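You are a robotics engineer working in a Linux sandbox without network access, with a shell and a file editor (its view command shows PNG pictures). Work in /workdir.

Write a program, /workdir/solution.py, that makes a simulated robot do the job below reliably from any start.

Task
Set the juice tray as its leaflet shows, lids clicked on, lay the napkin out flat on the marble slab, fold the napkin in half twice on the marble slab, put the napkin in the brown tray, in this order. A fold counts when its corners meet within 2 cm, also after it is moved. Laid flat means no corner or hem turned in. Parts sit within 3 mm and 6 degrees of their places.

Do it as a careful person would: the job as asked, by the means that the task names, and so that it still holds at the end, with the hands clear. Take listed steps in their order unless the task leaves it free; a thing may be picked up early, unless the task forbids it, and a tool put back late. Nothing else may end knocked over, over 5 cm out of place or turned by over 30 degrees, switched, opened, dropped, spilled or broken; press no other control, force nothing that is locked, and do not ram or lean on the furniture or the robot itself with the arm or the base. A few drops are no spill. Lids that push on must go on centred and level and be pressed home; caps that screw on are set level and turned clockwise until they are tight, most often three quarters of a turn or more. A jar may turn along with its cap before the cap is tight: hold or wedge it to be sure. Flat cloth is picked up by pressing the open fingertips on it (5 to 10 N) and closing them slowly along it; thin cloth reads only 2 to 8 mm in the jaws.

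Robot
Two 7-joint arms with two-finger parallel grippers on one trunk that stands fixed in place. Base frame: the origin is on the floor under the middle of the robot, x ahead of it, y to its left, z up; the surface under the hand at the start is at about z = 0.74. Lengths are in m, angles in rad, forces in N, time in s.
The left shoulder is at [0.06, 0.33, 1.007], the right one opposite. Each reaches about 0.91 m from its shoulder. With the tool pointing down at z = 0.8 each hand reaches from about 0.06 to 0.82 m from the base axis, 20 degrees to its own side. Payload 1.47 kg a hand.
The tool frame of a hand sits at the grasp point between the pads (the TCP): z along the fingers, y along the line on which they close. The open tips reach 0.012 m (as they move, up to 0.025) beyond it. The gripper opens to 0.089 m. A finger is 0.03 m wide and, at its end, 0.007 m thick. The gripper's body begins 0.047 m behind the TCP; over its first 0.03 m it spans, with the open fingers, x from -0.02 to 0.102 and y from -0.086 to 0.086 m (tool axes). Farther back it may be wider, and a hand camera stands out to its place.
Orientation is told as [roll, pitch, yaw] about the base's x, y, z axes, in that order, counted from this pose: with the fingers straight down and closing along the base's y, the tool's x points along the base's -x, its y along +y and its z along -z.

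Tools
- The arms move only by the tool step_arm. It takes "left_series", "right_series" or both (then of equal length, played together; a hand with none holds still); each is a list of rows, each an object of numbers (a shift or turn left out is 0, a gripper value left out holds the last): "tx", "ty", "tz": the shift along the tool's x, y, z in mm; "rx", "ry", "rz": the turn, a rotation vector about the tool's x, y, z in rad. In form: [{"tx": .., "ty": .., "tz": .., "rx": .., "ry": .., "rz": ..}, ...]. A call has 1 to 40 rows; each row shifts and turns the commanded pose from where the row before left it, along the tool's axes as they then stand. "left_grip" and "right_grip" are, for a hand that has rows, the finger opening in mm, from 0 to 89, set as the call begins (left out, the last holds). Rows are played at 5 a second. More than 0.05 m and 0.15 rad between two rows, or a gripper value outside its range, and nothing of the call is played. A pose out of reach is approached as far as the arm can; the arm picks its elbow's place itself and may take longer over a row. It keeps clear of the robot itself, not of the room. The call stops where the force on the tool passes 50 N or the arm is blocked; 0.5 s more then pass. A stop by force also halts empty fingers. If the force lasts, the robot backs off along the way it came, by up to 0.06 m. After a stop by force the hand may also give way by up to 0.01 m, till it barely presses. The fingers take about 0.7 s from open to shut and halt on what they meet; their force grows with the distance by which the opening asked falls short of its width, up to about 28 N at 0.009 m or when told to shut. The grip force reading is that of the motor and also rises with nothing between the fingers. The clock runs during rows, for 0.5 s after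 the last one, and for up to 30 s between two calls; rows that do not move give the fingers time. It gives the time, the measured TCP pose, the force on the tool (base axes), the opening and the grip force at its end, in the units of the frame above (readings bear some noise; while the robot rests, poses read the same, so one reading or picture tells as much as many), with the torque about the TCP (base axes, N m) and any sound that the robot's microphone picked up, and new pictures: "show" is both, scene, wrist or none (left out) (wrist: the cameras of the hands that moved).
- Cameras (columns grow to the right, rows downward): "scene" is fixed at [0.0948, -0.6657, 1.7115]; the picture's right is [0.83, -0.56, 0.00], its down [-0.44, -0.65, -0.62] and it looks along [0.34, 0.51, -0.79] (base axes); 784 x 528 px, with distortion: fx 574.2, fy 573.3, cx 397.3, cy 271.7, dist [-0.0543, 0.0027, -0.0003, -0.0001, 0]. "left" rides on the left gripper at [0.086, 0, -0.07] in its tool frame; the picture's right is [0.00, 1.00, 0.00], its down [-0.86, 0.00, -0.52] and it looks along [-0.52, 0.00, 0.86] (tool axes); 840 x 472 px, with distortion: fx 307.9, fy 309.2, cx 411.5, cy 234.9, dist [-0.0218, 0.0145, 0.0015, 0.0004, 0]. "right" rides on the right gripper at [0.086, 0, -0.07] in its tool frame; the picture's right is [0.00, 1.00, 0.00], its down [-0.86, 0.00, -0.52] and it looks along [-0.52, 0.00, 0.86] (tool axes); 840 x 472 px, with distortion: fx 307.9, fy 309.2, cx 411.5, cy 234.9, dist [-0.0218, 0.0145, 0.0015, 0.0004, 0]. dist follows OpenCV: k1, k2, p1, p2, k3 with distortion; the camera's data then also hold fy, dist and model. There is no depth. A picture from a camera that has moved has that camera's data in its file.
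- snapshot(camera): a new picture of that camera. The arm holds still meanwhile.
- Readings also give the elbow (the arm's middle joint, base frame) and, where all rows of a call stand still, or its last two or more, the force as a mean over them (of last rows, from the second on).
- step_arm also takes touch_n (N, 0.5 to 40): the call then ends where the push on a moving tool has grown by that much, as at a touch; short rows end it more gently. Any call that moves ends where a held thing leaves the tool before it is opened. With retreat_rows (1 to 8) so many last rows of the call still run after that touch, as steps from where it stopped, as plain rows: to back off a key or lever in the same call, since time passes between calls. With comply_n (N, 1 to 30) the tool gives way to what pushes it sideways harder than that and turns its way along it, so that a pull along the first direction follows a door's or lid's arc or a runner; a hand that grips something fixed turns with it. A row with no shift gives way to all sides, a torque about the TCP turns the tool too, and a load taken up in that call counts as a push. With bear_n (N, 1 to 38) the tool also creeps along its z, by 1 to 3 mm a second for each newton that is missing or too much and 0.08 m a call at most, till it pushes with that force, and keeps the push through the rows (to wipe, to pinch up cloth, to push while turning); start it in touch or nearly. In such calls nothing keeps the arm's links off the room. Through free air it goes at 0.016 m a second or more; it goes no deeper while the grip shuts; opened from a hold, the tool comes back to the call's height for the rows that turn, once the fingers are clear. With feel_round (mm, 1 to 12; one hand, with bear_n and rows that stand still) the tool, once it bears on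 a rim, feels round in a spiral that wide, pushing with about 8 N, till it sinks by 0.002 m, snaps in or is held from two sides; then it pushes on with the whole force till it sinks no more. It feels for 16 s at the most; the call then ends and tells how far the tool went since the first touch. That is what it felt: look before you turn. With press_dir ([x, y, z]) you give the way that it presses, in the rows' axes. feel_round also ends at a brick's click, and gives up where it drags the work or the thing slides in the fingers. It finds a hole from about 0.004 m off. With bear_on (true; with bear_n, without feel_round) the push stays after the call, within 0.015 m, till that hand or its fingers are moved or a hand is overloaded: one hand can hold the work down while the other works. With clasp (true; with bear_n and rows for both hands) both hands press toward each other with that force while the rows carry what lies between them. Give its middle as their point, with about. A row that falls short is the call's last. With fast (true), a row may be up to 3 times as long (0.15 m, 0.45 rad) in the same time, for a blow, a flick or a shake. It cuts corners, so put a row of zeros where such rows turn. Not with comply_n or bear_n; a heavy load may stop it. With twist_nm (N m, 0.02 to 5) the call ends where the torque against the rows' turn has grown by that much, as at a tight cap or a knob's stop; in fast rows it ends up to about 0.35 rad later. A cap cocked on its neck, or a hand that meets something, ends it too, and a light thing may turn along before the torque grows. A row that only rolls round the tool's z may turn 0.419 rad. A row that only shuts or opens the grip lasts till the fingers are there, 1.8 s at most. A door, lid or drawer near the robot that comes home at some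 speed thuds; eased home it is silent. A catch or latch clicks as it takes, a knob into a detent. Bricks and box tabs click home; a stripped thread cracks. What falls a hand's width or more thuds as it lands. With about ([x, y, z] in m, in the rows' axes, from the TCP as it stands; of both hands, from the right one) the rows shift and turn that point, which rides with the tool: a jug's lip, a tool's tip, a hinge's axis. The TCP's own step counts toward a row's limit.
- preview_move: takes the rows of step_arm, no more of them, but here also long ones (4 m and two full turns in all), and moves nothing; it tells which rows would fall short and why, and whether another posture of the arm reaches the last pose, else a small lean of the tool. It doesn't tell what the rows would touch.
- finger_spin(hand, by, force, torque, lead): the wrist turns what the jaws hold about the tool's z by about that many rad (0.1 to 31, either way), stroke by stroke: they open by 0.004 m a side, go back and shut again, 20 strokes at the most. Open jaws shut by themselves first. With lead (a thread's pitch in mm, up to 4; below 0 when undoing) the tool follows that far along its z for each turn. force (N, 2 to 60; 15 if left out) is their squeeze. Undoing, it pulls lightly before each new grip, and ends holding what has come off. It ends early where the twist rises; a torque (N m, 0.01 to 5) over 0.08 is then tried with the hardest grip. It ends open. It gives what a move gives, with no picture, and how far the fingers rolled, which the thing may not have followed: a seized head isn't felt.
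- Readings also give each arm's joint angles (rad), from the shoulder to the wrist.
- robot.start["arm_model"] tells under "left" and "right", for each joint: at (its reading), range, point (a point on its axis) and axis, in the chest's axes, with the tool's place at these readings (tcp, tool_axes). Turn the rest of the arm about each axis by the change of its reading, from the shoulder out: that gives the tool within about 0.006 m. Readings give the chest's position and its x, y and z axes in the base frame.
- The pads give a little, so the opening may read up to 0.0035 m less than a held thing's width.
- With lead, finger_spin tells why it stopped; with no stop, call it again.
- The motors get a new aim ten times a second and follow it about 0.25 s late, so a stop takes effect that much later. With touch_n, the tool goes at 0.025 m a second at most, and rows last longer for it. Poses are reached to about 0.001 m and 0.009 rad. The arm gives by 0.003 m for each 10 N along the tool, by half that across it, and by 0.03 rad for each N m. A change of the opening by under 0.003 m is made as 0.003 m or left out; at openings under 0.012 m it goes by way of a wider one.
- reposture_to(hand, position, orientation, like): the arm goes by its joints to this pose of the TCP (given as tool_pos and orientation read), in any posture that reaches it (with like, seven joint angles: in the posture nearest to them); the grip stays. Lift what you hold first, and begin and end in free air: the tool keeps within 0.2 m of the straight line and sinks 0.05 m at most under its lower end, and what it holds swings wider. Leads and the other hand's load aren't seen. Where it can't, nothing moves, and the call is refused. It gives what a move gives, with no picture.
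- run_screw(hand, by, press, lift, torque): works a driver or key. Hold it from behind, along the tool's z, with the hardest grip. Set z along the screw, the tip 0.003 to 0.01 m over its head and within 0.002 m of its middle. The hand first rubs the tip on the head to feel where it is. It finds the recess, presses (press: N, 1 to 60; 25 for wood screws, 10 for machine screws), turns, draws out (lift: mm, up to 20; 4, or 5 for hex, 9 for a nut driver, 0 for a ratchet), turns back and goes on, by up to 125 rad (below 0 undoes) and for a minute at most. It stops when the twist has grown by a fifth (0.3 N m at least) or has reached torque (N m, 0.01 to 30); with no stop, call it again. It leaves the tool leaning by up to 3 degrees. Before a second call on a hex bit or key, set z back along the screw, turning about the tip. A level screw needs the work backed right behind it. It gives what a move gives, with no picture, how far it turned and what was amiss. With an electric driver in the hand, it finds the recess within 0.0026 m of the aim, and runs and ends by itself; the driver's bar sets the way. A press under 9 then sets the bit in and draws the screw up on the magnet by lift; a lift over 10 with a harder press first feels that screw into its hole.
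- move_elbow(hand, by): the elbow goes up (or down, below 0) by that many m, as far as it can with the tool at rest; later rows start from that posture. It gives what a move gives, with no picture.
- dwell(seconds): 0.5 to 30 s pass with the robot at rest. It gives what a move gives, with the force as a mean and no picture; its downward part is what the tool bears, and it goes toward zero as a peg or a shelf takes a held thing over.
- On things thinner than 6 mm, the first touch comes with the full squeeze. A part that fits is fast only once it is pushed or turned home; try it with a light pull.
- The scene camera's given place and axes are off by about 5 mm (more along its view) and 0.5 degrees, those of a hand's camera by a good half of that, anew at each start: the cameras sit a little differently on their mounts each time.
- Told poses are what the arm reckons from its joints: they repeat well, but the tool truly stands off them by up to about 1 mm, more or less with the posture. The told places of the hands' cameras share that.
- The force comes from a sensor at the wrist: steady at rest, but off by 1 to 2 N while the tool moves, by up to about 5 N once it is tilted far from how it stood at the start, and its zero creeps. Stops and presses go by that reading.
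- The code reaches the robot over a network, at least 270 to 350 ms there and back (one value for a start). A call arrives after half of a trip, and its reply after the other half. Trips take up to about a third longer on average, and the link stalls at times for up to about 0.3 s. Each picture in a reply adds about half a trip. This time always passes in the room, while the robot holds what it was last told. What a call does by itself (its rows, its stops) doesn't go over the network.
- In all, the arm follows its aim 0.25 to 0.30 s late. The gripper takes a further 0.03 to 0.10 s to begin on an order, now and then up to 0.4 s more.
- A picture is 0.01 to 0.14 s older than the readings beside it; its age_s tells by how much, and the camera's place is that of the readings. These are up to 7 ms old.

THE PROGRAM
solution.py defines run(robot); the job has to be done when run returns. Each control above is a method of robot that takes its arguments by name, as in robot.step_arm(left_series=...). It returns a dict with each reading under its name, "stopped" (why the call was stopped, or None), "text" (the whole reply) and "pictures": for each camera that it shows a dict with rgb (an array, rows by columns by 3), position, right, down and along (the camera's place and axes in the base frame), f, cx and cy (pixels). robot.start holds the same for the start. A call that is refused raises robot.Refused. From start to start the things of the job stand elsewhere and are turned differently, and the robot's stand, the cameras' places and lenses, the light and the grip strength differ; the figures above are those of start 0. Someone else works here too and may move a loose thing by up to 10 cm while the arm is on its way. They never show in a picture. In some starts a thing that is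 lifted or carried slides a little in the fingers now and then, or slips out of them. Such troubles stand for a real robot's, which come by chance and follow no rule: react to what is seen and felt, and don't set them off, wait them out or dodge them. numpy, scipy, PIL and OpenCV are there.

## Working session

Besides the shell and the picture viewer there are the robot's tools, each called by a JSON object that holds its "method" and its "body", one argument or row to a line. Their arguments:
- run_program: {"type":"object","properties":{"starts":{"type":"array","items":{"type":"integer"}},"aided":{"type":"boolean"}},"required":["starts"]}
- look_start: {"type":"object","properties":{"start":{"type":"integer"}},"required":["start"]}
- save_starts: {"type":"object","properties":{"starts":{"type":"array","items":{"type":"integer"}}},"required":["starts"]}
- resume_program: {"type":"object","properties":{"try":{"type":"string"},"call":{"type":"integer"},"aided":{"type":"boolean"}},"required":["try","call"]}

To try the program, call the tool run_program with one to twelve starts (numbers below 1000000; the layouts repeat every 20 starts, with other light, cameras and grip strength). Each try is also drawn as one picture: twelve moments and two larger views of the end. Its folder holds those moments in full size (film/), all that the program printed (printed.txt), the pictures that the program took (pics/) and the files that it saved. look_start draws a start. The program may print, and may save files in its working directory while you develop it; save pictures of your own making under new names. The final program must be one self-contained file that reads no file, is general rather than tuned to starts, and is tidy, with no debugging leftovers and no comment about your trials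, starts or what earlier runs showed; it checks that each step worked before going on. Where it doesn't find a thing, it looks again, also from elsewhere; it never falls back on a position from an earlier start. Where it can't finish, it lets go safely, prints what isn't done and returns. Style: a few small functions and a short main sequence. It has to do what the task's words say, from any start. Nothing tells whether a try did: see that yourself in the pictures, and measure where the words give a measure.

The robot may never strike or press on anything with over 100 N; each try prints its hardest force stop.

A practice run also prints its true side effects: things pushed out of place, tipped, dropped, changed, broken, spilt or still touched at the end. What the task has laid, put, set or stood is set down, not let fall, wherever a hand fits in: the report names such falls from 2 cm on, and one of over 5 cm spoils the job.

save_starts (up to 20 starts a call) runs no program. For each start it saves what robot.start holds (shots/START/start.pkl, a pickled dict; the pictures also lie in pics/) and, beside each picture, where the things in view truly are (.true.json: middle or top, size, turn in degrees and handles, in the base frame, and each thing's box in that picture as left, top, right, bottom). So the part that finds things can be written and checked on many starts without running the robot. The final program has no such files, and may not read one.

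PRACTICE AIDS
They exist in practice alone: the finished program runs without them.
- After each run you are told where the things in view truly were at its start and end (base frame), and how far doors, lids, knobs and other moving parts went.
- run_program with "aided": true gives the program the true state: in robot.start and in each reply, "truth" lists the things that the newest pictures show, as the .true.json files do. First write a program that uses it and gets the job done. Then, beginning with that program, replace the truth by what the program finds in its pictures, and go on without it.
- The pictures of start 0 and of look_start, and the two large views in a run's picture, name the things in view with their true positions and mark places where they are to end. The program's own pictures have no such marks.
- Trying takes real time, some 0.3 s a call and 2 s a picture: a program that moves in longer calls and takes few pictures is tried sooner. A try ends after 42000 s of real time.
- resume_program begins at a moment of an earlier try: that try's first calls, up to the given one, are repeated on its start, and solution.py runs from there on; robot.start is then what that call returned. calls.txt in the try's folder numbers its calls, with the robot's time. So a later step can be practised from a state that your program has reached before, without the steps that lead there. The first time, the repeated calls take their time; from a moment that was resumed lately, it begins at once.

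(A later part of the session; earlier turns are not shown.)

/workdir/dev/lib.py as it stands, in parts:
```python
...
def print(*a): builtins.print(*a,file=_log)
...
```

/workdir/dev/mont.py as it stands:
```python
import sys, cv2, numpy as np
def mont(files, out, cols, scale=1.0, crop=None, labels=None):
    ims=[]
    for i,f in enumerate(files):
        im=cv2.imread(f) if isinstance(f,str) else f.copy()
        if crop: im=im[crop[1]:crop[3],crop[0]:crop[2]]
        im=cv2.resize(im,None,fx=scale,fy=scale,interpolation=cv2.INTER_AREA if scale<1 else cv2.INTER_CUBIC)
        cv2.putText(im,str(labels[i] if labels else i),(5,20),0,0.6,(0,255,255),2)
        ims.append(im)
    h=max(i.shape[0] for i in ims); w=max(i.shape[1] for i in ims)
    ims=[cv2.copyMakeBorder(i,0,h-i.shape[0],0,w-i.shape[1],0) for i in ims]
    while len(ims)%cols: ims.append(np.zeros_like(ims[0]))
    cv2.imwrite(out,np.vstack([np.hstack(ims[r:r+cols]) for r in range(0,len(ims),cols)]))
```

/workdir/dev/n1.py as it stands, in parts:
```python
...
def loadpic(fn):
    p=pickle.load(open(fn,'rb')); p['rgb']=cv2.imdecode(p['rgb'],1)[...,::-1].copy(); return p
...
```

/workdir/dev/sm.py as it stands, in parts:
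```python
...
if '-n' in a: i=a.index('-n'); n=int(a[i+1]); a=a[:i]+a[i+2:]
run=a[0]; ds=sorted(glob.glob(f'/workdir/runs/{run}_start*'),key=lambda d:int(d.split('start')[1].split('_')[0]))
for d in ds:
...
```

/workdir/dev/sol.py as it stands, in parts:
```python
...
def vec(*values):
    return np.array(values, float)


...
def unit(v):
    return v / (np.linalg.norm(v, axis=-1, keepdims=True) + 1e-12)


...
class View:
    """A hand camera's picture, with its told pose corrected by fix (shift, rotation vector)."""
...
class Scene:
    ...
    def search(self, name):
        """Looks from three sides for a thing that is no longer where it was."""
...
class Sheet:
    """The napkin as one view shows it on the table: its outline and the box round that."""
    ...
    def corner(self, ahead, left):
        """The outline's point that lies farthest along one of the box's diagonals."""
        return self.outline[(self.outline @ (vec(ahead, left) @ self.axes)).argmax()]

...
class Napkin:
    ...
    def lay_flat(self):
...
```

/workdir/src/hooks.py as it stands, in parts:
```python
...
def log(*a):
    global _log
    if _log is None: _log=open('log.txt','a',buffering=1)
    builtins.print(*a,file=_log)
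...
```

```bash
cd /workdir; python dev/sm.py 055 64 68 70 | cut -c1-210
```

```text
== 64  p45 0.30 (o0.34 h56 D8)
 lay_flat L0.23 p46 0.45 (o0.64 h80 D44) R0.11 hang 2.3/1.9 p48 0.48 (o0.51 h44 D14)
 lay_flat turn 0.76 p49 0.55 (o0.58 h36 D6) L0.61 p50 0.46 (o0.58 h59 D-86) R0.48 hang 1.9/2.3 p52 0.40 (o0.44 h46 D46)
 lay_flat turn 2.64 p53 0.39 (o0.45 h45 D84) L0.03 p54 0.47 (o0.62 h57 D114) R0.05 hang 1.9/1.9 p55 0.72 (o0.73 h30 D56)
 lay_flat p56 0.94 [271,231,265,267] (o0.95 h17 D53 d20)
 lay_flat p57 0.95 [269,230,267,267] (o0.97 h12 D61 d32)
 lay_flat p58 0.95 [270,232,267,267] (o0.97 h14 D54 d26)
 lay_flat p59 0.95 [269,232,265,268] (o0.97 h14 D47 d25)
 lay_flat p60 0.95 [270,233,267,267] (o0.97 h12 D46 d23)
 lay_flat turn -0.07 p61 0.93 [270,229,261,266] (o0.95 h13 D54 d30) L0.11 p62 0.61 (o0.89 h57 D80) R0.13 hang 1.9/1.9 p63 0.81 (o0.82 h31 D47)
 lay_flat p64 0.96 [273,234,266,268] (o0.98 h9 D43 d18)
 lay_flat p65 0.97 [252,251,269,269] (o0.98 h9 D45 d23)
 lay_flat p66 0.96 [274,236,267,266] (o0.98 h8 D49 d24)
 lay_flat p68 0.96 [270,236,267,270] (o0.98 h8 D49 d25)
 lay_flat p69 0.96 [245,267,267,269] (o0.98 h13 D35 d21)
 lay_flat turn 0.09 p70 0.95 [273,233,263,267] (o0.96 h11 D49 d25) L0.09 p71 0.61 (o0.89 h56 D79) R0.02 hang 1.9/1.9 p72 0.82 (o0.85 h30 D43)
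 lay_flat p73 0.96 [243,269,266,266] (o0.98 h12 D27 d10)
 lay_flat p74 0.97 [243,269,269,268] (o0.97 h13 D21 d7)
 lay_flat p75 0.97 [240,272,268,267] (o0.98 h12 D26 d11)    raise Trouble("the napkin is not folded and in the tray") <run_path>.Trouble: the napkin is not folded and in the tray
== 68  p50 0.35 (o0.41 h50 D-41)
 lay_flat L0.61 p51 0.21 (o0.5 h68 D8) R0.11 SLIP p53 0.50 (o0.54 h48 D22)
 lay_flat turn -2.82 p54 0.58 (o0.6 h34 D-121) L0.07 p55 0.42 (o0.72 h56 D-14) R0.14 hang 2.0/2.0 p56 0.92 [266,250,264,248] (o0.94 h15 D-9 d-8)
 lay_flat p57 0.97 [266,263,264,265] (o0.98 h9 D-4 d-4)
 lay_flat p58 0.97 [264,265,269,266] (o0.99 h7 D-2 d-3)
 fold_once p59 0.48 [137,277] (o0.5 h18 gaps [5,6])
 slide_strip p60 0.48 [136,277] (o0.5 h17 gaps [5,11])
 fold_again scoop l:w2.0,g24 [-0.2 -0.3  0.8] p61 0.24 [139,136] (o0.27 h12 gap 6)
 slide_packet p62 0.20 [139,127] (o0.25 h11 gap 9)
 slide_packet p63 0.20 [139,125] (o0.24 h11 gap 11)
 slide_packet p64 0.2 [138,120] (o0.25 h12 gap 12)
 slide_packet p65 0.19 [138,111] (o0.23 h12 gap 18)
 slide_packet p66 0.19 [139,107] (o0.24 h12 gap 21)
 slide_packet p67 0.18 [139,105] (o0.24 h12 gap 21)
 slide_packet p68 0.18 [138,105] (o0.24 h11 gap 21)
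 slide_packet p69 0.18 [138,104] (o0.24 h12 gap 21)
 slide_packet p70 0.18 [139,105] (o0.24 h12 gap 22)
 slide_packet p71 0.18 [138,104] (o0.24 h12 gap 22)
 slide_packet p72 0.18 [138,104] (o0.24 h12 gap 21)    raise Trouble("the napkin is not folded and in the tray") <run_path>.Trouble: the napkin is not folded and in the tray
== 70  p50 0.38 (o0.4 h60 D47)
 lay_flat L0.11 p51 0.45 (o0.73 h57 D79) R0.05 hang 2.0/2.0 p52 0.94 [264,255,265,261] (o0.95 h13 D5 d5)
 lay_flat p53 0.98 [270,269,266,267] (o0.99 h8 D7 d6)
 lay_flat p54 0.98 [269,269,268,268] (o1.0 h5 D6 d6)
 lay_flat square 6 p55 0.99 [271,271,270,268] (o1.0 h5 D1 d1)
 fold_once SLIP p56 0.85 [239,282] (o0.87 h32 D-1)
 lay_flat turn 0.11 p57 0.92 [270,261,268,242] (o0.95 h21 D3 d4) L0.19 p58 0.64 (o0.89 h55 D38) R0.06 hang 2.0/2.0 p59 0.87 [270,258,243,261] (o0.89 h35 D6 d8)
 lay_flat p60 0.98 [271,267,270,267] (o1.0 h7 D4 d3)
 lay_flat p61 0.98 [269,268,270,267] (o1.0 h6 D3 d3)
 fold_once p62 0.49 [137,275] (o0.53 h12 gaps [3,5])
 slide_strip p63 0.48 [137,268] (o0.51 h12 gaps [3,5])
 fold_again scoop l:w2.0,g25 [0.2 0.  0. ] p64 0.25 [143,140] (o0.27 h17 gap 8)
 slide_packet p65 0.24 [143,135] (o0.25 h17 gap 8)
 put_in_tray scoop l:w3.1,g24 [-0.2 -0.1  0.2] p66 0.26 [144,142] (o0.26 h21 gap 4)
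```

```bash
cd /workdir && grep -v "choose\|mount\|slab " runs/055_start65/log.txt | cut -c1-200 | head -40; echo ======; grep -n "green lid\|SLIP\|left the" runs/055_start71/log.txt | grep -v "choose green lid 0.[5-9]" | cut -c1-220 | head -30
```

```text
SLAB [462,274] true[465,275,740] t
   rings 1.27 [ 0.476 -0.194  0.746] [ 0.608 -0.194  0.746]
   sight middle ring 0.71 0.0 [0.6,1.5,0.0] 
   sight shaker 0.6 0.06 [-0.3,0.4,0.0] err[-3,0]
   sight shaker 0.5 0.03 [1.3,-0.3,0.0] err[-2,0]
   gripped shaker 30.0 [-0.3,-0.2,-0.6] room 12
   down [-0.2,0.4,9.7] [-0.1  0.4 -0.3]
   down [0.6,-0.3,9.3] [0.  0.1 0.4]
   down [-1.1,0.6,9.1] [ 0.4 -0.2  0.5]
   down [-1.1,0.2,8.9] [ 0.8 -0.3  0.4]
   down [-0.7,-0.1,9.8] [ 0.4 -0.1  0.2]
   down [-0.8,-0.7,9.7] [ 0.4 -0.4  0.5]
   down [0.1,0.5,9.9] [-0.2 -0.1  0.4]
   down [-0.4,-0.2,10.0] [0.  0.2 0.6]
   down [-0.0,0.6,9.7] [0.2 0.3 0.5]
   down [1.0,0.8,9.4] [0.6 0.6 1.3]
   down [-1.1,0.4,9.6] [0.2 0.4 0.3]
   down [-0.6,0.4,9.2] [0.7 0.2 1.4]
   down [-1.3,-0.7,8.0] [ 0.9 -0.8  0.5]
   down [-0.6,-0.9,7.6] [0.9 0.  0.6]
   down [-1.1,-0.4,9.2] [ 0.2 -0.3  0.4]
   down [-1.0,-0.9,8.9] [ 1.1 -1.   1.2]
   down [-1.6,0.1,10.3] [ 0.1 -0.3  0.5]
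   down [-0.1,-0.3,10.0] [0. 0. 1.]
   down [-1.1,-0.1,10.7] [ 0.4 -0.2  0.2]
   down [-0.7,-0.7,10.6] [ 0.7 -0.3  0.8]
   down [-0.8,-0.0,10.8] [ 0.8 -0.2  0.4]
   down [-0.8,-0.2,10.4] [ 0.5 -0.4  1. ]
   down [-0.7,-0.0,10.5] [ 0.1 -0.1  0.2]
   down [-0.1,0.3,9.2] [ 0.   0.4 -0.4]
   down [-1.3,-0.2,8.9] [ 0.2  0.  -0.7]
   down [-0.7,0.3,8.8] [ 0.   0.3 -0.6]
   down [-0.4,-0.7,7.7] [-0.2  0.   0.3]
   down [-0.7,-0.3,6.8] [ 0.1  0.4 -0.5]
   down [-1.0,-1.1,5.7] [ 0.   0.5 -0.4]
   down [-0.2,-1.0,5.3] [ 0.1  0.3 -0.3]
   down [0.5,-0.3,-4.8] [ 0.3  0.4 -0.5]
   sight shaker 0.48 0.28 [2.3,-0.4,0.0] err[82,115]
   SET shaker False [2.3,-0.4] true[463,-308,755] t90
   sight shaker 0.49 0.29 [0.2,0.3,0.0] err[82,115]
======
45:   sight green lid 0.82 0.11 [0.6,2.2,0.0] err[1,1]
46:   sight green lid 0.7 0.18 [-0.6,0.1,0.0] err[0,1]
47:   gripped green lid 22.0 [-0.4,0.1,-0.7] room 34
48:[134] t=265  |r [378,-332,843] F[-0.1, 0.0, 0.0] w0.0 g16 stopped in row 4 (right hand): the held thing left the tool; the commanded pose is now the measured one  W531
49:   SLIPPED green lid [378,-332,843]
50:   sight green lid 0.23 0.32 [10.2,6.2,0.0] err[252,51]
51:   SET green lid False None true[370,-334,754] t0
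53:   sight green lid 0.84 0.11 [-7.5,-1.5,0.0] err[1,1]
54:   sight green lid 0.73 0.19 [-0.6,0.1,0.0] err[0,1]
55:   gripped green lid 22.0 [-0.6,-1.0,0.0] room 35
56:[151] t=295  |r [420,-324,913] F[-0.4, -0.1, 0.0] w0.0 g16 stopped in row 5 (right hand): the held thing left the tool; the commanded pose is now the measured one {'heard': 'thud'} W586
57:   SLIPPED green lid [420,-324,913]
58:   sight green lid 0.24 0.3 [11.1,7.1,0.0] err[196,59]
59:   SET green lid False None true[427,-341,765] t39
61:   sight green lid 0.31 0.03 [12.8,-13.0,0.0] err[6,4]
62:   choose green lid 0.27 [430,-340,740] err[3,1] [-0.07 -0.03]
63:   sight green lid 0.35 0.02 [3.2,1.6,0.0] err[6,3]
64:   sight green lid 0.21 0.14 [-5.4,1.5,0.0] err[1,4]
65:   sight green lid 0.33 0.01 [-0.6,0.2,0.0] err[5,3]
66:   choose green lid 0.24 [427,-340,740] err[0,1] [-0.06 -0.03]
67:   sight green lid 0.35 0.02 [6.2,2.0,0.0] err[6,3]
68:   sight green lid 0.23 0.15 [-5.8,1.1,0.0] err[0,4]
69:   sight green lid 0.32 0.01 [-1.3,0.6,0.0] err[5,3]
70:   choose green lid 0.25 [427,-340,740] err[0,1] [-0.05 -0.04]
71:   sight green lid 0.35 0.01 [6.2,1.8,0.0] err[6,2]
72:   sight green lid 0.21 0.14 [-5.0,1.3,0.0] err[1,4]
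73:   sight green lid 0.32 0.02 [-0.6,0.6,0.0] err[6,3]
74:   choose green lid 0.25 [421,-343,740] err[-6,-2] [-0.05]
75:   sight green lid 0.34 0.02 [11.8,4.1,0.0] err[6,3]
76:   sight green lid 0.27 0.18 [-5.6,1.8,0.0] err[1,4]
```

View /workdir/runs/055_start65/film.png

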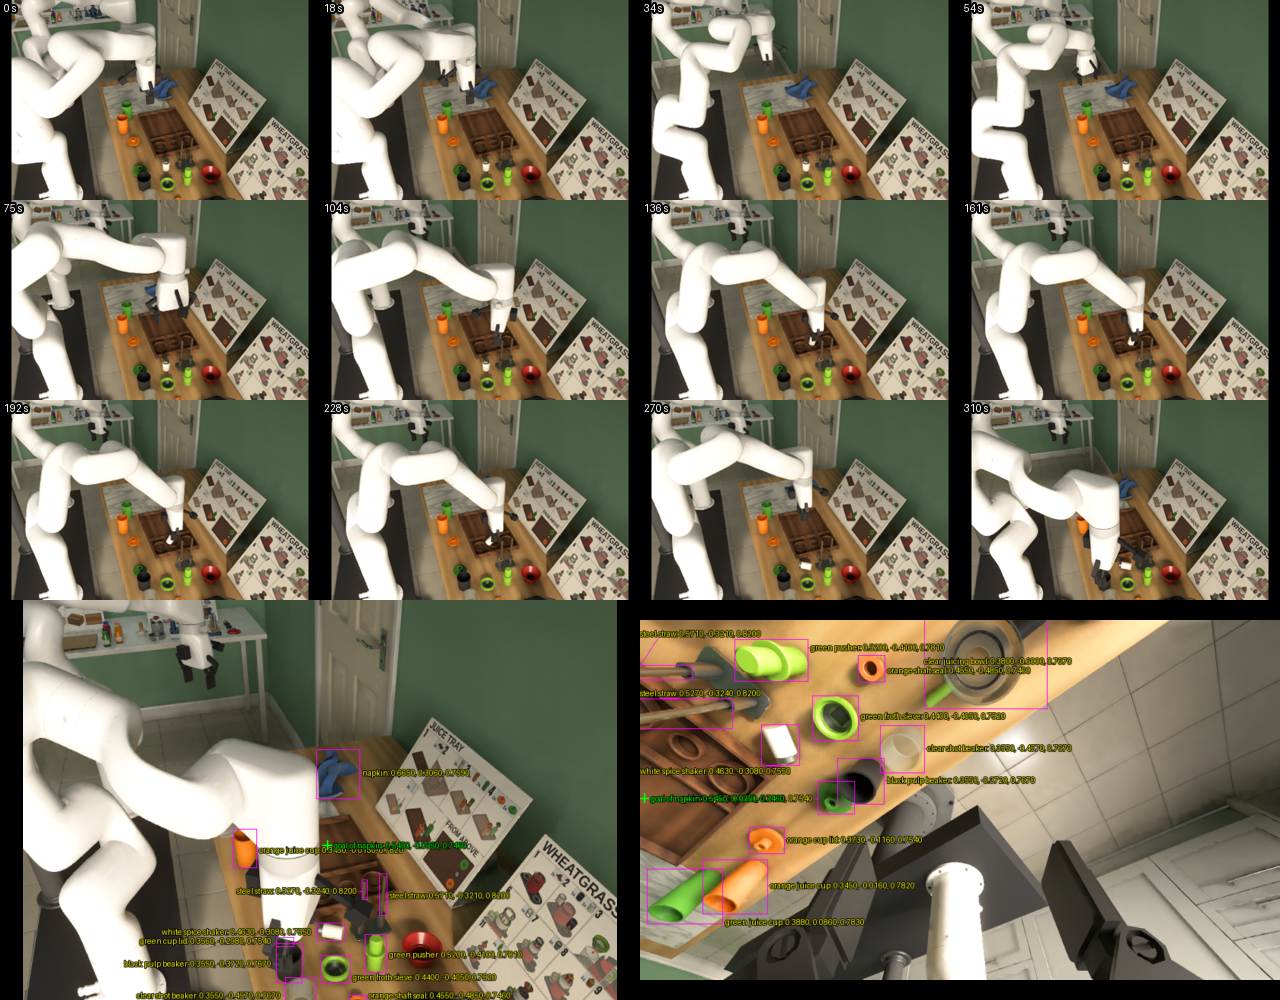

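```bash
cd /workdir && grep "mount" runs/055_start6[5-8]/log.txt | cut -c1-120; sed -n '28,52p' runs/055_start65/calls.log | cut -c1-170; ls runs/055_start65/*.pkl | sed 's/.*\///' | head -24 | tr '\n' ' '
```

```text
runs/055_start65/log.txt:   mount [2.8,-1.5,-0.3,-2.1,-1.2,-1.8] n 1000 res 0.12
runs/055_start65/log.txt:   mount [-2.4,0.7,0.2,2.5,-0.5,-0.7] n 943 res 0.16
runs/055_start66/log.txt:   mount [-2.7,-0.7,-2.6,-1.3,-1.3,-0.0] n 952 res 0.12
runs/055_start66/log.txt:   mount [3.4,-1.2,0.2,3.0,5.9,2.8] n 893 res 0.14
runs/055_start67/log.txt:   mount [2.7,0.4,-0.5,1.8,-2.1,-1.9] n 829 res 0.1
runs/055_start67/log.txt:   mount [-0.6,-1.6,-8.3,3.3,-1.6,-0.8] n 862 res 0.14
runs/055_start68/log.txt:   mount [-1.2,-0.6,-2.1,0.2,1.1,0.9] n 980 res 0.11
runs/055_start68/log.txt:   mount [-2.4,-3.9,-1.8,-3.9,4.2,1.9] n 956 res 0.19
[28] t=60 reposture_to  |r [330,-528,1020] F[0.1, 0.3, -0.1] w88.8 g0   W109
[29] t=61  |r [330,-528,1020] F[0.1, 0.3, -0.2] w88.8 g0   W112
[30] t=64 reposture_to  |r [462,75,1050] F[-0.2, 0.2, -0.5] w88.8 g0   W117
[31] t=65  |r [462,94,1055] F[0.2, 0.2, -0.1] w88.8 g0   W120
[32] pic p011_r_survey
[33] t=68  |r [462,-176,1055] F[0.2, 0.2, -0.3] w88.8 g0   W127
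[34] pic p012_r_survey
[35] t=75  |r [462,-366,1055] F[0.0, 0.2, -0.2] w88.8 g0   W139
[36] pic p013_r_survey
[37] t=78  |r [462,-106,1055] F[-0.2, 0.3, 0.0] w88.8 g0   W145
[38] pic p014_r_survey
[39] t=94  |r [462,-106,1055] F[0.0, 0.2, -0.3] w88.8 g0   W192
[40] t=97  |r [487,-192,944] F[-0.3, 0.2, 0.0] w88.8 g0   W197
[41] pic p015_r_overmiddlering
[42] t=99  |r [487,-191,944] F[0.1, 0.3, 0.0] w88.8 g0   W201
[43] t=104  |r [508,-343,944] F[0.3, 0.1, -0.3] w88.8 g0   W210
[44] pic p016_r_overshaker
[45] t=106  |r [462,-313,939] F[0.3, 0.5, 0.0] w54.9 g0   W214
[46] t=108  |r [462,-313,831] F[0.2, 0.1, 0.0] w54.9 g0   W217
[47] pic p017_r_nearshaker
[48] t=110 touch_n=6 |r [461,-314,796] F[0.1, 0.4, -0.2] w54.9 g0   W221
[49] t=112  |r [461,-314,796] F[0.1, -0.1, -0.1] w30.0 g27   W225
[50] t=115  |r [461,-314,898] F[0.1, -0.1, -0.7] w30.0 g28   W230
[51] t=120  |r [543,-192,898] F[0.2, 0.1, -0.4] w30.0 g28   W239
[52] t=121  |r [542,-192,838] F[-0.1, 0.2, -0.7] w30.0 g28   W243
p001_l_marble.pkl p002_l_marble.pkl p003_l_marble.pkl p004_l_marble.pkl p005_l_marble.pkl p006_r_marble.pkl p007_r_marble.pkl p008_r_marble.pkl p009_r_marble.pkl p010_r_marble.pkl p011_r_survey.pkl p012_r_survey.pkl p013_r_survey.pkl p014_r_survey.pkl p015_r_overmiddlering.pkl p016_r_overshaker.pkl p017_r_nearshaker.pkl p018_r_overshaker.pkl p019_r_overshaker.pkl p020_r_nearshaker.pkl p021_r_overshaker.pkl p022_r_nearshaker.pkl p023_r_overshaker.pkl p024_r_nearshaker.pkl 
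```

```bash
cd /workdir && ls runs/055_start65/film | tr '\n' ' '; sed -n '53,66p' runs/055_start65/calls.log | cut -c1-120; python - <<'E'
import cv2,glob,numpy as np
fs=sorted(glob.glob('/workdir/runs/055_start65/film/*'))
ims=[cv2.imread(f) for f in fs[6:10]]
print(ims[0].shape)
h,w=ims[0].shape[:2]
o=np.hstack([cv2.resize(i[int(h*.52):int(h*.82),int(w*.45):int(w*.65)],None,fx=2,fy=2,interpolation=cv2.INTER_CUBIC) for i in ims])
cv2.imwrite('/workdir/dev/m1.png',o)
E
```

```text
00_0s.png 01_18s.png 02_34s.png 03_54s.png 04_75s.png 05_104s.png 06_136s.png 07_161s.png 08_192s.png 09_228s.png 10_270s.png 11_310s.png [53] t=123  |r [542,-192,838] F[0.1, 0.1, -0.5] w30.0 g28   W245
[54] t=125 touch_n=4 |r [543,-192,812] F[-0.1, 0.4, -0.3] w30.0 g28 stopped in row 8 (right hand): the force on the tool
[55] t=128 bear_n=8 comply_n=1.5 |r [545,-192,812] F[0.1, -0.6, 7.1] w30.0 g28   W256
[56] t=130 touch_n=4 |r [543,-192,812] F[0.0, 0.1, 0.4] w30.0 g28 stopped in row 2 (right hand): the force on the tool c
[57] t=131  |r [544,-192,839] F[-0.1, 0.3, -0.6] w30.0 g28   W262
[58] t=133 touch_n=4 |r [544,-192,812] F[0.4, -0.2, 0.5] w30.0 g28 stopped in row 8 (right hand): the force on the tool 
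[59] t=136 bear_n=8 comply_n=1.5 |r [545,-192,811] F[0.6, -1.0, 7.1] w30.0 g28   W273
[60] t=138 touch_n=4 |r [544,-192,811] F[0.8, -0.3, 0.4] w30.0 g28 stopped in row 2 (right hand): the force on the tool 
[61] t=139  |r [542,-190,838] F[0.0, 0.1, -0.5] w30.0 g28   W280
[62] t=142 touch_n=4 |r [543,-190,812] F[0.4, -0.1, 0.2] w30.0 g29 stopped in row 8 (right hand): the force on the tool 
[63] t=145 bear_n=8 comply_n=1.5 |r [544,-190,812] F[0.6, -1.4, 7.8] w30.0 g28   W291
[64] t=146 touch_n=4 |r [543,-190,812] F[0.4, -0.4, 0.5] w30.0 g28 stopped in row 2 (right hand): the force on the tool 
[65] t=148  |r [540,-191,838] F[0.0, 0.4, -0.6] w30.0 g28   W299
[66] t=150 touch_n=4 |r [541,-190,812] F[-0.2, -0.1, 0.4] w30.0 g28 stopped in row 8 (right hand): the force on the tool
(400, 640, 3)
```

View /workdir/dev/m1.png

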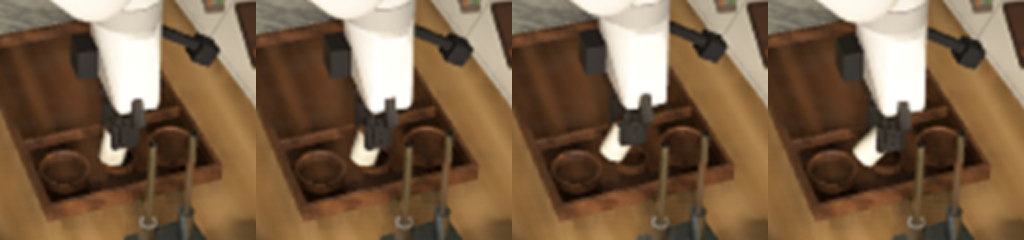

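```bash
cd /workdir && cat > dev/dn.py <<'E'
# dn.py RUN...: landing heights per part
import sys,glob,re
for run in sys.argv[1:]:
  for d in sorted(glob.glob(f'/workdir/runs/{run}_start*'),key=lambda d:int(d.split('start')[1])):
    o=''
    for l in open(d+'/log.txt'):
        if 'gripped' in l and '[' in l: o+=' |'+''.join(w[0] for w in l.split()[1:3] if w.isalpha())
        elif l.startswith('   down'): o+=' %d'%round(float(re.search(r',([-\d.]+)\]',l)[1]))
        elif 'SLIPPED' in l and ':w' not in l: o+=' SLIP'
        elif 'SET ' in l and 'False' in l: o+=' NO'
    print(d.split('/')[-1].replace('start',''),o[:150])
E
python dev/dn.py 040 041 044 053 055; grep -B3 "left the" runs/038_start0/log.txt | cut -c1-100 | head; grep -A3 -B3 "SLIPPED" runs/040_start26/log.txt | cut -c1-150
```

```text
040_14  |s 0
040_22  |s 0 |oc -1 |gc 0 |ol 5 0 |gl 6 0 NO
040_26  |s 8 0 |oc 0 |gc 9 0 |ol 6 0 |gl SLIP |gl SLIP |gl 2 |fs 0 |ss 0
040_27  |s 10 0 |oc 11 0 |gc 10 -2 |gc 11
040_31 
040_33  |s 9 0 |oc 0 |gc 0 |ol 1 |gl 6 1 |fs 0 |ss 0
040_35  |s 0 |oc 0 |gc 0 |ol 2 |gl 1 |fs 1 |ss 0
040_36  |s -1 |oc 0 |gc -1 |ol 5 1 |gl 0 |fs 0 |ss 0
040_37  |s 7 0 |oc 0 |gc 0 |ol 1 |gl 1 |fs 0 |ss 0
040_38 
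041_14  |s 0 |oc 12 11 -4 |gc 0 |ol 4
041_26  |s 0 |oc 12 11 -1 |gc 11 11 -1 |ol 2 |gl 6
041_27  |s 8 0 |oc -4 |gc 0 |ol 2 |gl 2 |fs 102 1 |ss 0
041_31  |s 10 9 8 8 |oc 10 0 |gc 11 1 |ol 6 |gl 6 |fs 103 103 102 102
044_0  |s 0 |oc 0 |gc 0 |ol 6 -1 |gl 6 |fs 0 |ss 0
044_1  |s 8 0 |oc 0 |gc 0 |ol 6 -1 |gl 1 |fs 0 |ss 0
044_2  |s 0 |oc 0 |gc -1 |ol 1 |gl 5 |fs 0 |ss 0
044_4  |s 0 |oc 0 |gc 0 |ol 6 |gl 1 |fs 0 |ss 0
044_7  |s 8 0 |oc 0 |gc -1 |ol 5 |gl 1 |fs 0 |ss 0
044_8  |s 0 |oc 0 |gc 0 |ol 6 0 |gl 2 |fs 0 |ss 0
044_11  |s 0 |oc 0 |gc 0 |ol 5 |gl 2 |fs 0 |ss 0
044_13  |s 8 0 |oc 0 |gc 0 |ol 5 |gl 1 |fs 0 |ss 0
044_14  |s 7 0 |oc 9 -1 |gc 0 |ol 6 4 1 |gl 1 |fs 0 |ss 0
044_16  |s 0 |oc 0 |gc -1 |ol 6 |gl 6 |fs 0 |ss 0
044_17  |s 0 |oc 9 0 |gc 0 |ol 1 |gl 2 |fs 101 0 |ss 0
044_19  |s 13 12 13 13 12 13 10 2 |oc 9 0 |gc -6 |ol 2 |gl 6 0 |fs 0 |ss 0
053_40  |s 7 0 |oc 10 0 |gc 0 |ol 5 |gl 6 |fs 0 |ss 0
053_41  |s 0 |oc 0 |gc 0 |ol 6 |gl 6 |fs 0 |ss 0
053_42  |s 0 |oc 0 |gc 0 |ol 1 |gl 1 |fs 0 |ss 0
053_43  |s 0 |oc 0 |gc 8 -1 |ol 5 |gl 6 |fs 1 |ss 0
053_44  |s 0 |oc 2 |gc 8 8 8 8 17 8 17 7 7 6 6 6 14 6 15 6 17 16 14 5 |ol 6 |gl 3 |fs 0 |ss 0
053_45  |s 0 |oc 0 |gc 0 |ol 1 |gl 5 |fs 0 |ss 1
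053_46  |s 0 |oc 0 |gc 0 |ol 1 |gl 1 |fs 0 |ss 0
053_47  |s 11 3 |oc 9 0 |gc 0 |ol 2 |gl 1 |fs 0 |ss 0
053_48  |s 8 0 |oc 0 |gc 8 0 |ol 2 |gl 1 |fs 0 |ss 0
053_49  |s 0 |oc 0 |gc 0 |ol 1 |gl 5 |fs 0 |ss 0
053_50  |s 7 0 |oc 0 |gc 9 -1 |ol 2 |gl 6 |fs 0 |ss 0
053_51  |s 8 0 |oc 0 |gc 0 |ol 2 |gl 6 |fs 0 |ss 0
055_64  |s 0 |oc 0 |gc 0 |ol 2 |gl 6 |fs 0 |ss 0
055_65  |s 10 9 9 9 10 10 10 10 10 9 10 9 8 8 9 9 10 10 11 11 11 10 10 9 9 9 8 7 6 5 -5 NO
055_66  |s 7 0 |oc 0 |gc 10 0 |ol 6 |gl 6 |fs 0 |ss 0
055_67  |s 6 0 |oc 0 |gc 0 |ol 1 |gl 1 |fs 0 |ss 0
055_68  |s 0 |oc 0 |gc 0 |ol 5 |gl 6 |fs 0 |ss 0
055_69  |s 0 |oc 0 |gc 0 |ol 1 |gl 5 |fs 0 |ss 0
055_70  |s 6 0 |oc 0 |gc 0 |ol 2 |gl 5 |fs 0 |ss 0
055_71  |s 8 0 |oc 0 |gc -3 |ol 1 |gl SLIP NO |gl SLIP NO
[49] pic p20_r_uporangecup
   held orange cup up [-1,0,-38] tilt 0 w 53.2
   yaw 3.31 room 31
[50] t=84  |r [422,-285,985] F[-0.3, -0.2, 0.5] w0.0 g15 FLIP[-1.8, 0.8, 2.2, 2.3, -0.6, 1.4, 1.2] s
   sight green lid 0.72 0.18 [0.4,0.1,0.0] err[2,-2]
[131] t=283 touch_n=6 |r [295,-331,803] F[0.3, -0.4, -0.3] w44.4 g0  {'right hand out of reach, approached as far as the arm can': "row 1 (row 1: the 
   gripped green lid 0.0 [-0.5,0.2,22.7] room 35
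   SLIPPED green lid [295,-331,803]
   survey green lid 0.5 [295,-328,740] err[1,1] [0.02 0.21]
   survey first straw 0.41 [497,-346,748] err[3,-2] [0.24 0.37]
   survey second straw 0.37 [537,-360,748] err[1,-2] [0.23 0.24]
--
   sight green lid 0.72 0.21 [0.6,0.4,0.0] err[2,-2]
[153] t=332 touch_n=6 |r [295,-331,801] F[0.3, -0.3, -0.3] w45.1 g0  {'right hand out of reach, approached as far as the arm can': "row 1 (row 1: the 
   gripped green lid 0.0 [-0.5,0.2,20.3] room 34
   SLIPPED green lid [295,-331,801]
   survey green lid 0.36 [297,-328,740] err[3,1] [-0.    0.08]
   survey first straw 0.5 [495,-346,748] err[1,-2] [0.28 0.38]
   survey second straw 0.38 [535,-360,748] err[-1,-2] [0.24 0.28]
```

```bash
cd /workdir && cat dev/nv.py dev/n1.py; grep -h "EDGE\|SLAB" runs/055_start*/log.txt runs/053_start*/log.txt | cut -c1-40 | paste - - | tr '\n' ';'; echo; grep "SHEET p6[0-3]" runs/055_start68/log.txt | cut -c1-170
```

```text
# nv.py 'run:picglob,...' cols [scale] -> top views of the napkin
from n1 import *
ims=[];ls=[]
for spec in sys.argv[1].split(','):
    r,g=spec.split(':')
    for d in sorted(glob.glob('/workdir/runs/'+r+('' if 'start' in r else '*')),key=lambda d:int(d.split('start')[1])):
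      for gg in g.split('+'):
        for fn in sorted(glob.glob(d+'/*'+gg+'*.pkl')):
            p=loadpic(fn); v=View(p,np.zeros(6)); s=Sheet(v,v.origin[:2]); s=Sheet(v,s.middle); h=int(sys.argv[4]) if len(sys.argv)>4 else 175
            im=np.clip(s.top-8,0,255).astype(np.uint8)[...,::-1].copy()
            for t in p['truth'] or []:
                if t['name']=='napkin':
                    for c in t['own_corners']: cv2.circle(im,tuple(((np.array(c[:2])-s.points[0,0,:2])*1000)[::-1].astype(int).tolist()),2,(0,0,255),-1)
            ims.append(im[360-h:360+h,360-h:360+h][::-1,::-1].copy()); ls.append(d.split('start')[1]+' '+fn.split('/')[-1][2:-4])
mont(ims,'m1.png',int(sys.argv[2]),float(sys.argv[3]) if len(sys.argv)>3 else 1.0,labels=ls)
import sys,glob,pickle,json,os
import sol
from sol import *
from mont import mont
def loadpic(fn):
    p=pickle.load(open(fn,'rb')); p['rgb']=cv2.imdecode(p['rgb'],1)[...,::-1].copy(); return p
def tru(i):
    th={}
    for c in ['scene','left','right']:
        for t in json.load(open(f'/workdir/shots/{i}/pics/000_{c}.true.json'))['things']: th[t['name']]=t
    return th
def marble(run,h='l'): return [View(loadpic(f),np.zeros(6)) for f in sorted(glob.glob(f'/workdir/runs/{run}/*_{h}_marble.pkl'))]
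RUNS={int(d.split('start')[1])%20:os.path.basename(d) for d in sorted(glob.glob('/workdir/runs/03[89]*')+glob.glob('/workdir/runs/040*'))}
if __name__=='__main__':
    ims=[];ls=[]
    for k,run in sorted(RUNS.items()):
        th=tru(k); S=np.array(th['marble slab']['top'][:2] if 'top' in th['marble slab'] else th['marble slab']['centre'][:2])
        nap=[t for n,t in th.items() if 'napkin' in n][0]
        if k==0: print(nap)
        vs=marble(run,'l')+marble(run,'r')
        pts=lattice(S+(-0.2,-0.25),S+(0.45,0.3),0.002,TABLE+0.005)
        top=np.nan_to_num(mosaic(vs,pts)).astype(np.uint8)[...,::-1].copy()
        for i,c in enumerate(nap['own_corners']):
            q=((np.array(c[:2])-pts[0,0,:2])/0.002)[::-1]; cv2.circle(top,tuple(q.astype(int)),2,(0,0,255),-1)
        ims.append(top[::-1,::-1].copy()); ls.append(k)
    mont(ims,'m1.png',5,1.0,labels=ls)
SLAB [462,226] true[465,225,740] t	   EDGE 244;SLAB [462,274] true[465,275,740] t	SLAB [412,226] true[415,225,740] t;   EDGE 244	SLAB [364,174] true[365,175,740] t;   EDGE 244	SLAB [460,276] true[465,275,740] t;   EDGE 245	SLAB [466,226] true[465,225,740] t;   EDGE 242	SLAB [512,176] true[515,175,740] t;   EDGE 244	SLAB [464,176] true[465,175,740] t;SLAB [462,124] true[465,125,740] t	   EDGE 245;SLAB [462,274] true[465,275,740] t	   EDGE 246;SLAB [512,272] true[515,275,740] t	   EDGE 247;SLAB [412,226] true[415,225,740] t	   EDGE 244;SLAB [464,224] true[465,225,740] t	   EDGE 244;SLAB [462,274] true[465,275,740] t	   EDGE 246;SLAB [414,226] true[415,225,740] t	   EDGE 243;SLAB [364,176] true[365,175,740] t	   EDGE 242;SLAB [462,272] true[465,275,740] t	   EDGE 247;SLAB [462,224] true[465,225,740] t	   EDGE 245;SLAB [514,176] true[515,175,740] t	   EDGE 243;SLAB [464,176] true[465,175,740] t	   EDGE 243;
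  [321] SHEET p60 slide_strip mid [420,405] size [136,277] ang 0.0 area 0.485 sides [266,130,273,130] | open 0.5 top 17 gaps [5,11] 
  [332] SHEET p61 fold_again mid [420,334] size [139,136] ang 0.0 area 0.244 sides [128,131,130,134] | open 0.27 top 12 gap 6 
  [340] SHEET p62 slide_packet mid [359,480] size [139,127] ang 0.14 area 0.209 sides [98,136,120,131] | open 0.25 top 11 gap 9 
  [348] SHEET p63 slide_packet mid [360,478] size [139,125] ang 0.05 area 0.206 sides [100,132,121,129] | open 0.24 top 11 gap 11 
```

```bash
cd /workdir/dev && python nv.py '055_start64:p048+p055+p057+p065+p075,055_start68:p060+p061+p062+p063+p065' 5 0.75 175
```

```text
(no output)
```

View /workdir/dev/m1.png

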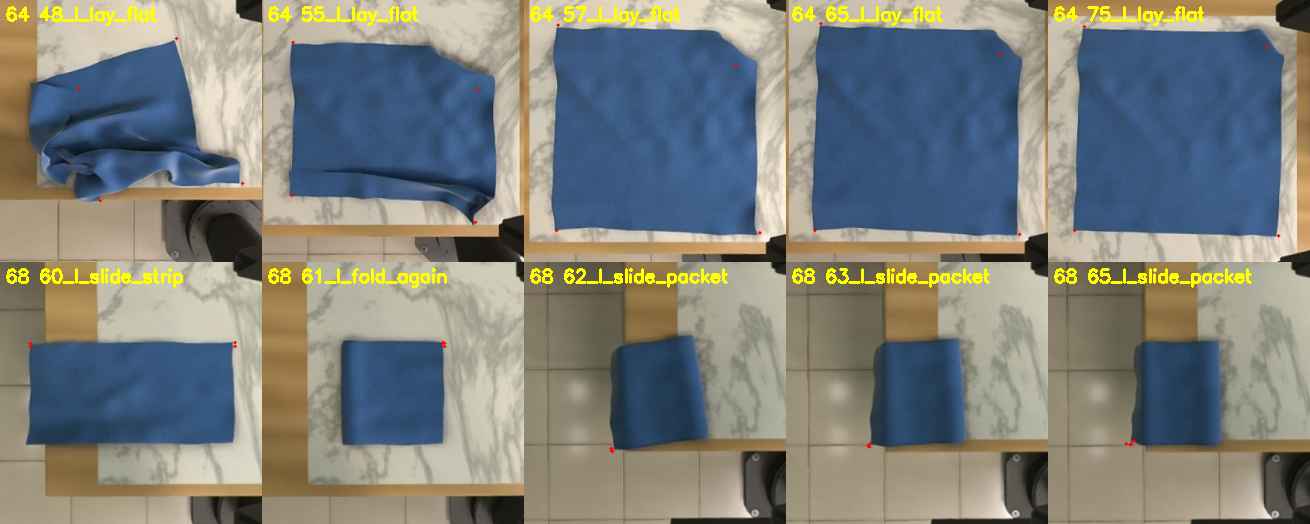

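```bash
cd /workdir && cat dev/x_g.py | head -30; cat dev/mkstate.py; grep "SHEET p5[678]" runs/055_start64/log.txt | cut -c1-40; cd dev; cat > ct.py <<'E'
from n1 import *
def cut(s):
    return [ (s.middle+ (vec(*w)*s.size/2)@s.axes - s.corner(*w)) @ unit(vec(*w)@s.axes) for w in ((1,1),(1,-1),(-1,-1),(-1,1))]
for d in sorted(glob.glob('/workdir/runs/05[35]_*')):
    o=[]
    for fn in sorted(glob.glob(d+'/p*lay_flat.pkl')):
        p=loadpic(fn); v=View(p,np.zeros(6)); s=Sheet(v,v.origin[:2]); s=Sheet(v,s.middle)
        if s.share>0.86: o.append(f'{s.share*100:.0f}:{max(cut(s))*1000:.0f}')
    print(d[-2:],' '.join(o))
E
python ct.py
```

```text
def attempt(n, name, f):
    log('STEP', name)
    try: place = f()
    except Slipped:
        log('   SLIPPED', hold_state(n.rig, HANDS)); place = None
        for hand in HANDS: set_down(n.rig, hand)
    tag(name); n.find(n.slab if place is None else place)

def resume(robot):
    import json
    robot = spy_on(robot); rig = Rig(robot)
    L = open('/workdir/dev/state.json').read(); S = json.loads(L)
    pos = rig.pose('left')[0]
    key = min(S, key=lambda k: np.linalg.norm(np.array(S[k]['pos']) - pos)); s = S[key]
    n = Napkin.__new__(Napkin); n.rig, n.slab, n.tray, n.edge = rig, np.array(s['slab']), np.array(s['tray']), s['edge']
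    n.spreads, n.drags, n.turn_left = 0, 5, np.pi; rig.fix = dict(zip(HANDS, map(np.array, s['fix'])))
    tag('start'); n.find(n.slab)
    return n, key

def run(robot):
    n, key = resume(robot); n.doubled, n.spreads = True, 1
    for _ in range(5):
        if n.is_flat(): break
        attempt(n, 'lay_flat', n.lay_flat)
# mkstate.py RUN:call ... -> dev/state.json for resumes
import sys,re,json,numpy as np
S={}
for spec in sys.argv[1:]:
    r,c=spec.split(':'); c=int(c); L=open(f'/workdir/runs/{r}/log.txt').read()
    fix=[np.array(eval(m))/1000 for m in re.findall(r'mount (\[.*?\])',L)][-2:]
    slab=np.array(eval(re.findall(r' slab [\d.]+ (\[.*?\])',L)[-1]))/1000
    edge=slab[1]+int(re.findall(r'EDGE (\d+)',L)[0])/1000
    t=re.findall(r'TRAY (\[.*?\])',L); tray=np.array(eval(t[0]))/1000 if t else slab+(0.08,-0.31)
    pos=None
    for l in open(f'/workdir/runs/{r}/calls.log'):
        m=re.match(r'\[(\d+)\].*\|l (\[.*?\])',l)
        if m and int(m[1])<=c: pos=(np.array(eval(m[2]))/1000).tolist()
    S[spec.replace(':','_')]=dict(pos=pos,slab=slab.tolist(),tray=tray.tolist(),edge=edge,fix=[f.tolist() for f in fix])
json.dump(S,open('/workdir/dev/state.json','w')); print({k:(v['pos'],v['slab']) for k,v in S.items()})
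  [315] SHEET p56 lay_flat mid [499,214]
  [326] SHEET p57 lay_flat mid [447,229]
  [337] SHEET p58 lay_flat mid [495,216]
40 96:14
41 91:9 95:8
42 93:10 97:8
43 90:9 93:8
44 88:9 96:6
45 95:12 98:8
46 90:16 96:10
47 93:6 94:7 94:7 94:5 94:6 92:6 95:6
48 93:17 99:6
49 93:10 97:8
50 92:9 95:8
51 87:64 88:63 97:13
64 93:29 94:32 95:28 95:29 94:27 96:27 96:27 95:25 95:27 95:27 96:22 96:21 96:19 96:22
65 
66 93:10 96:8 97:7 98:5
67 92:9 96:9 96:9 97:7
68 92:13 96:9 96:7
69 96:11 100:10 101:7 101:4
70 94:8 98:7 98:7 99:5 87:13 98:6 98:6
71 
```

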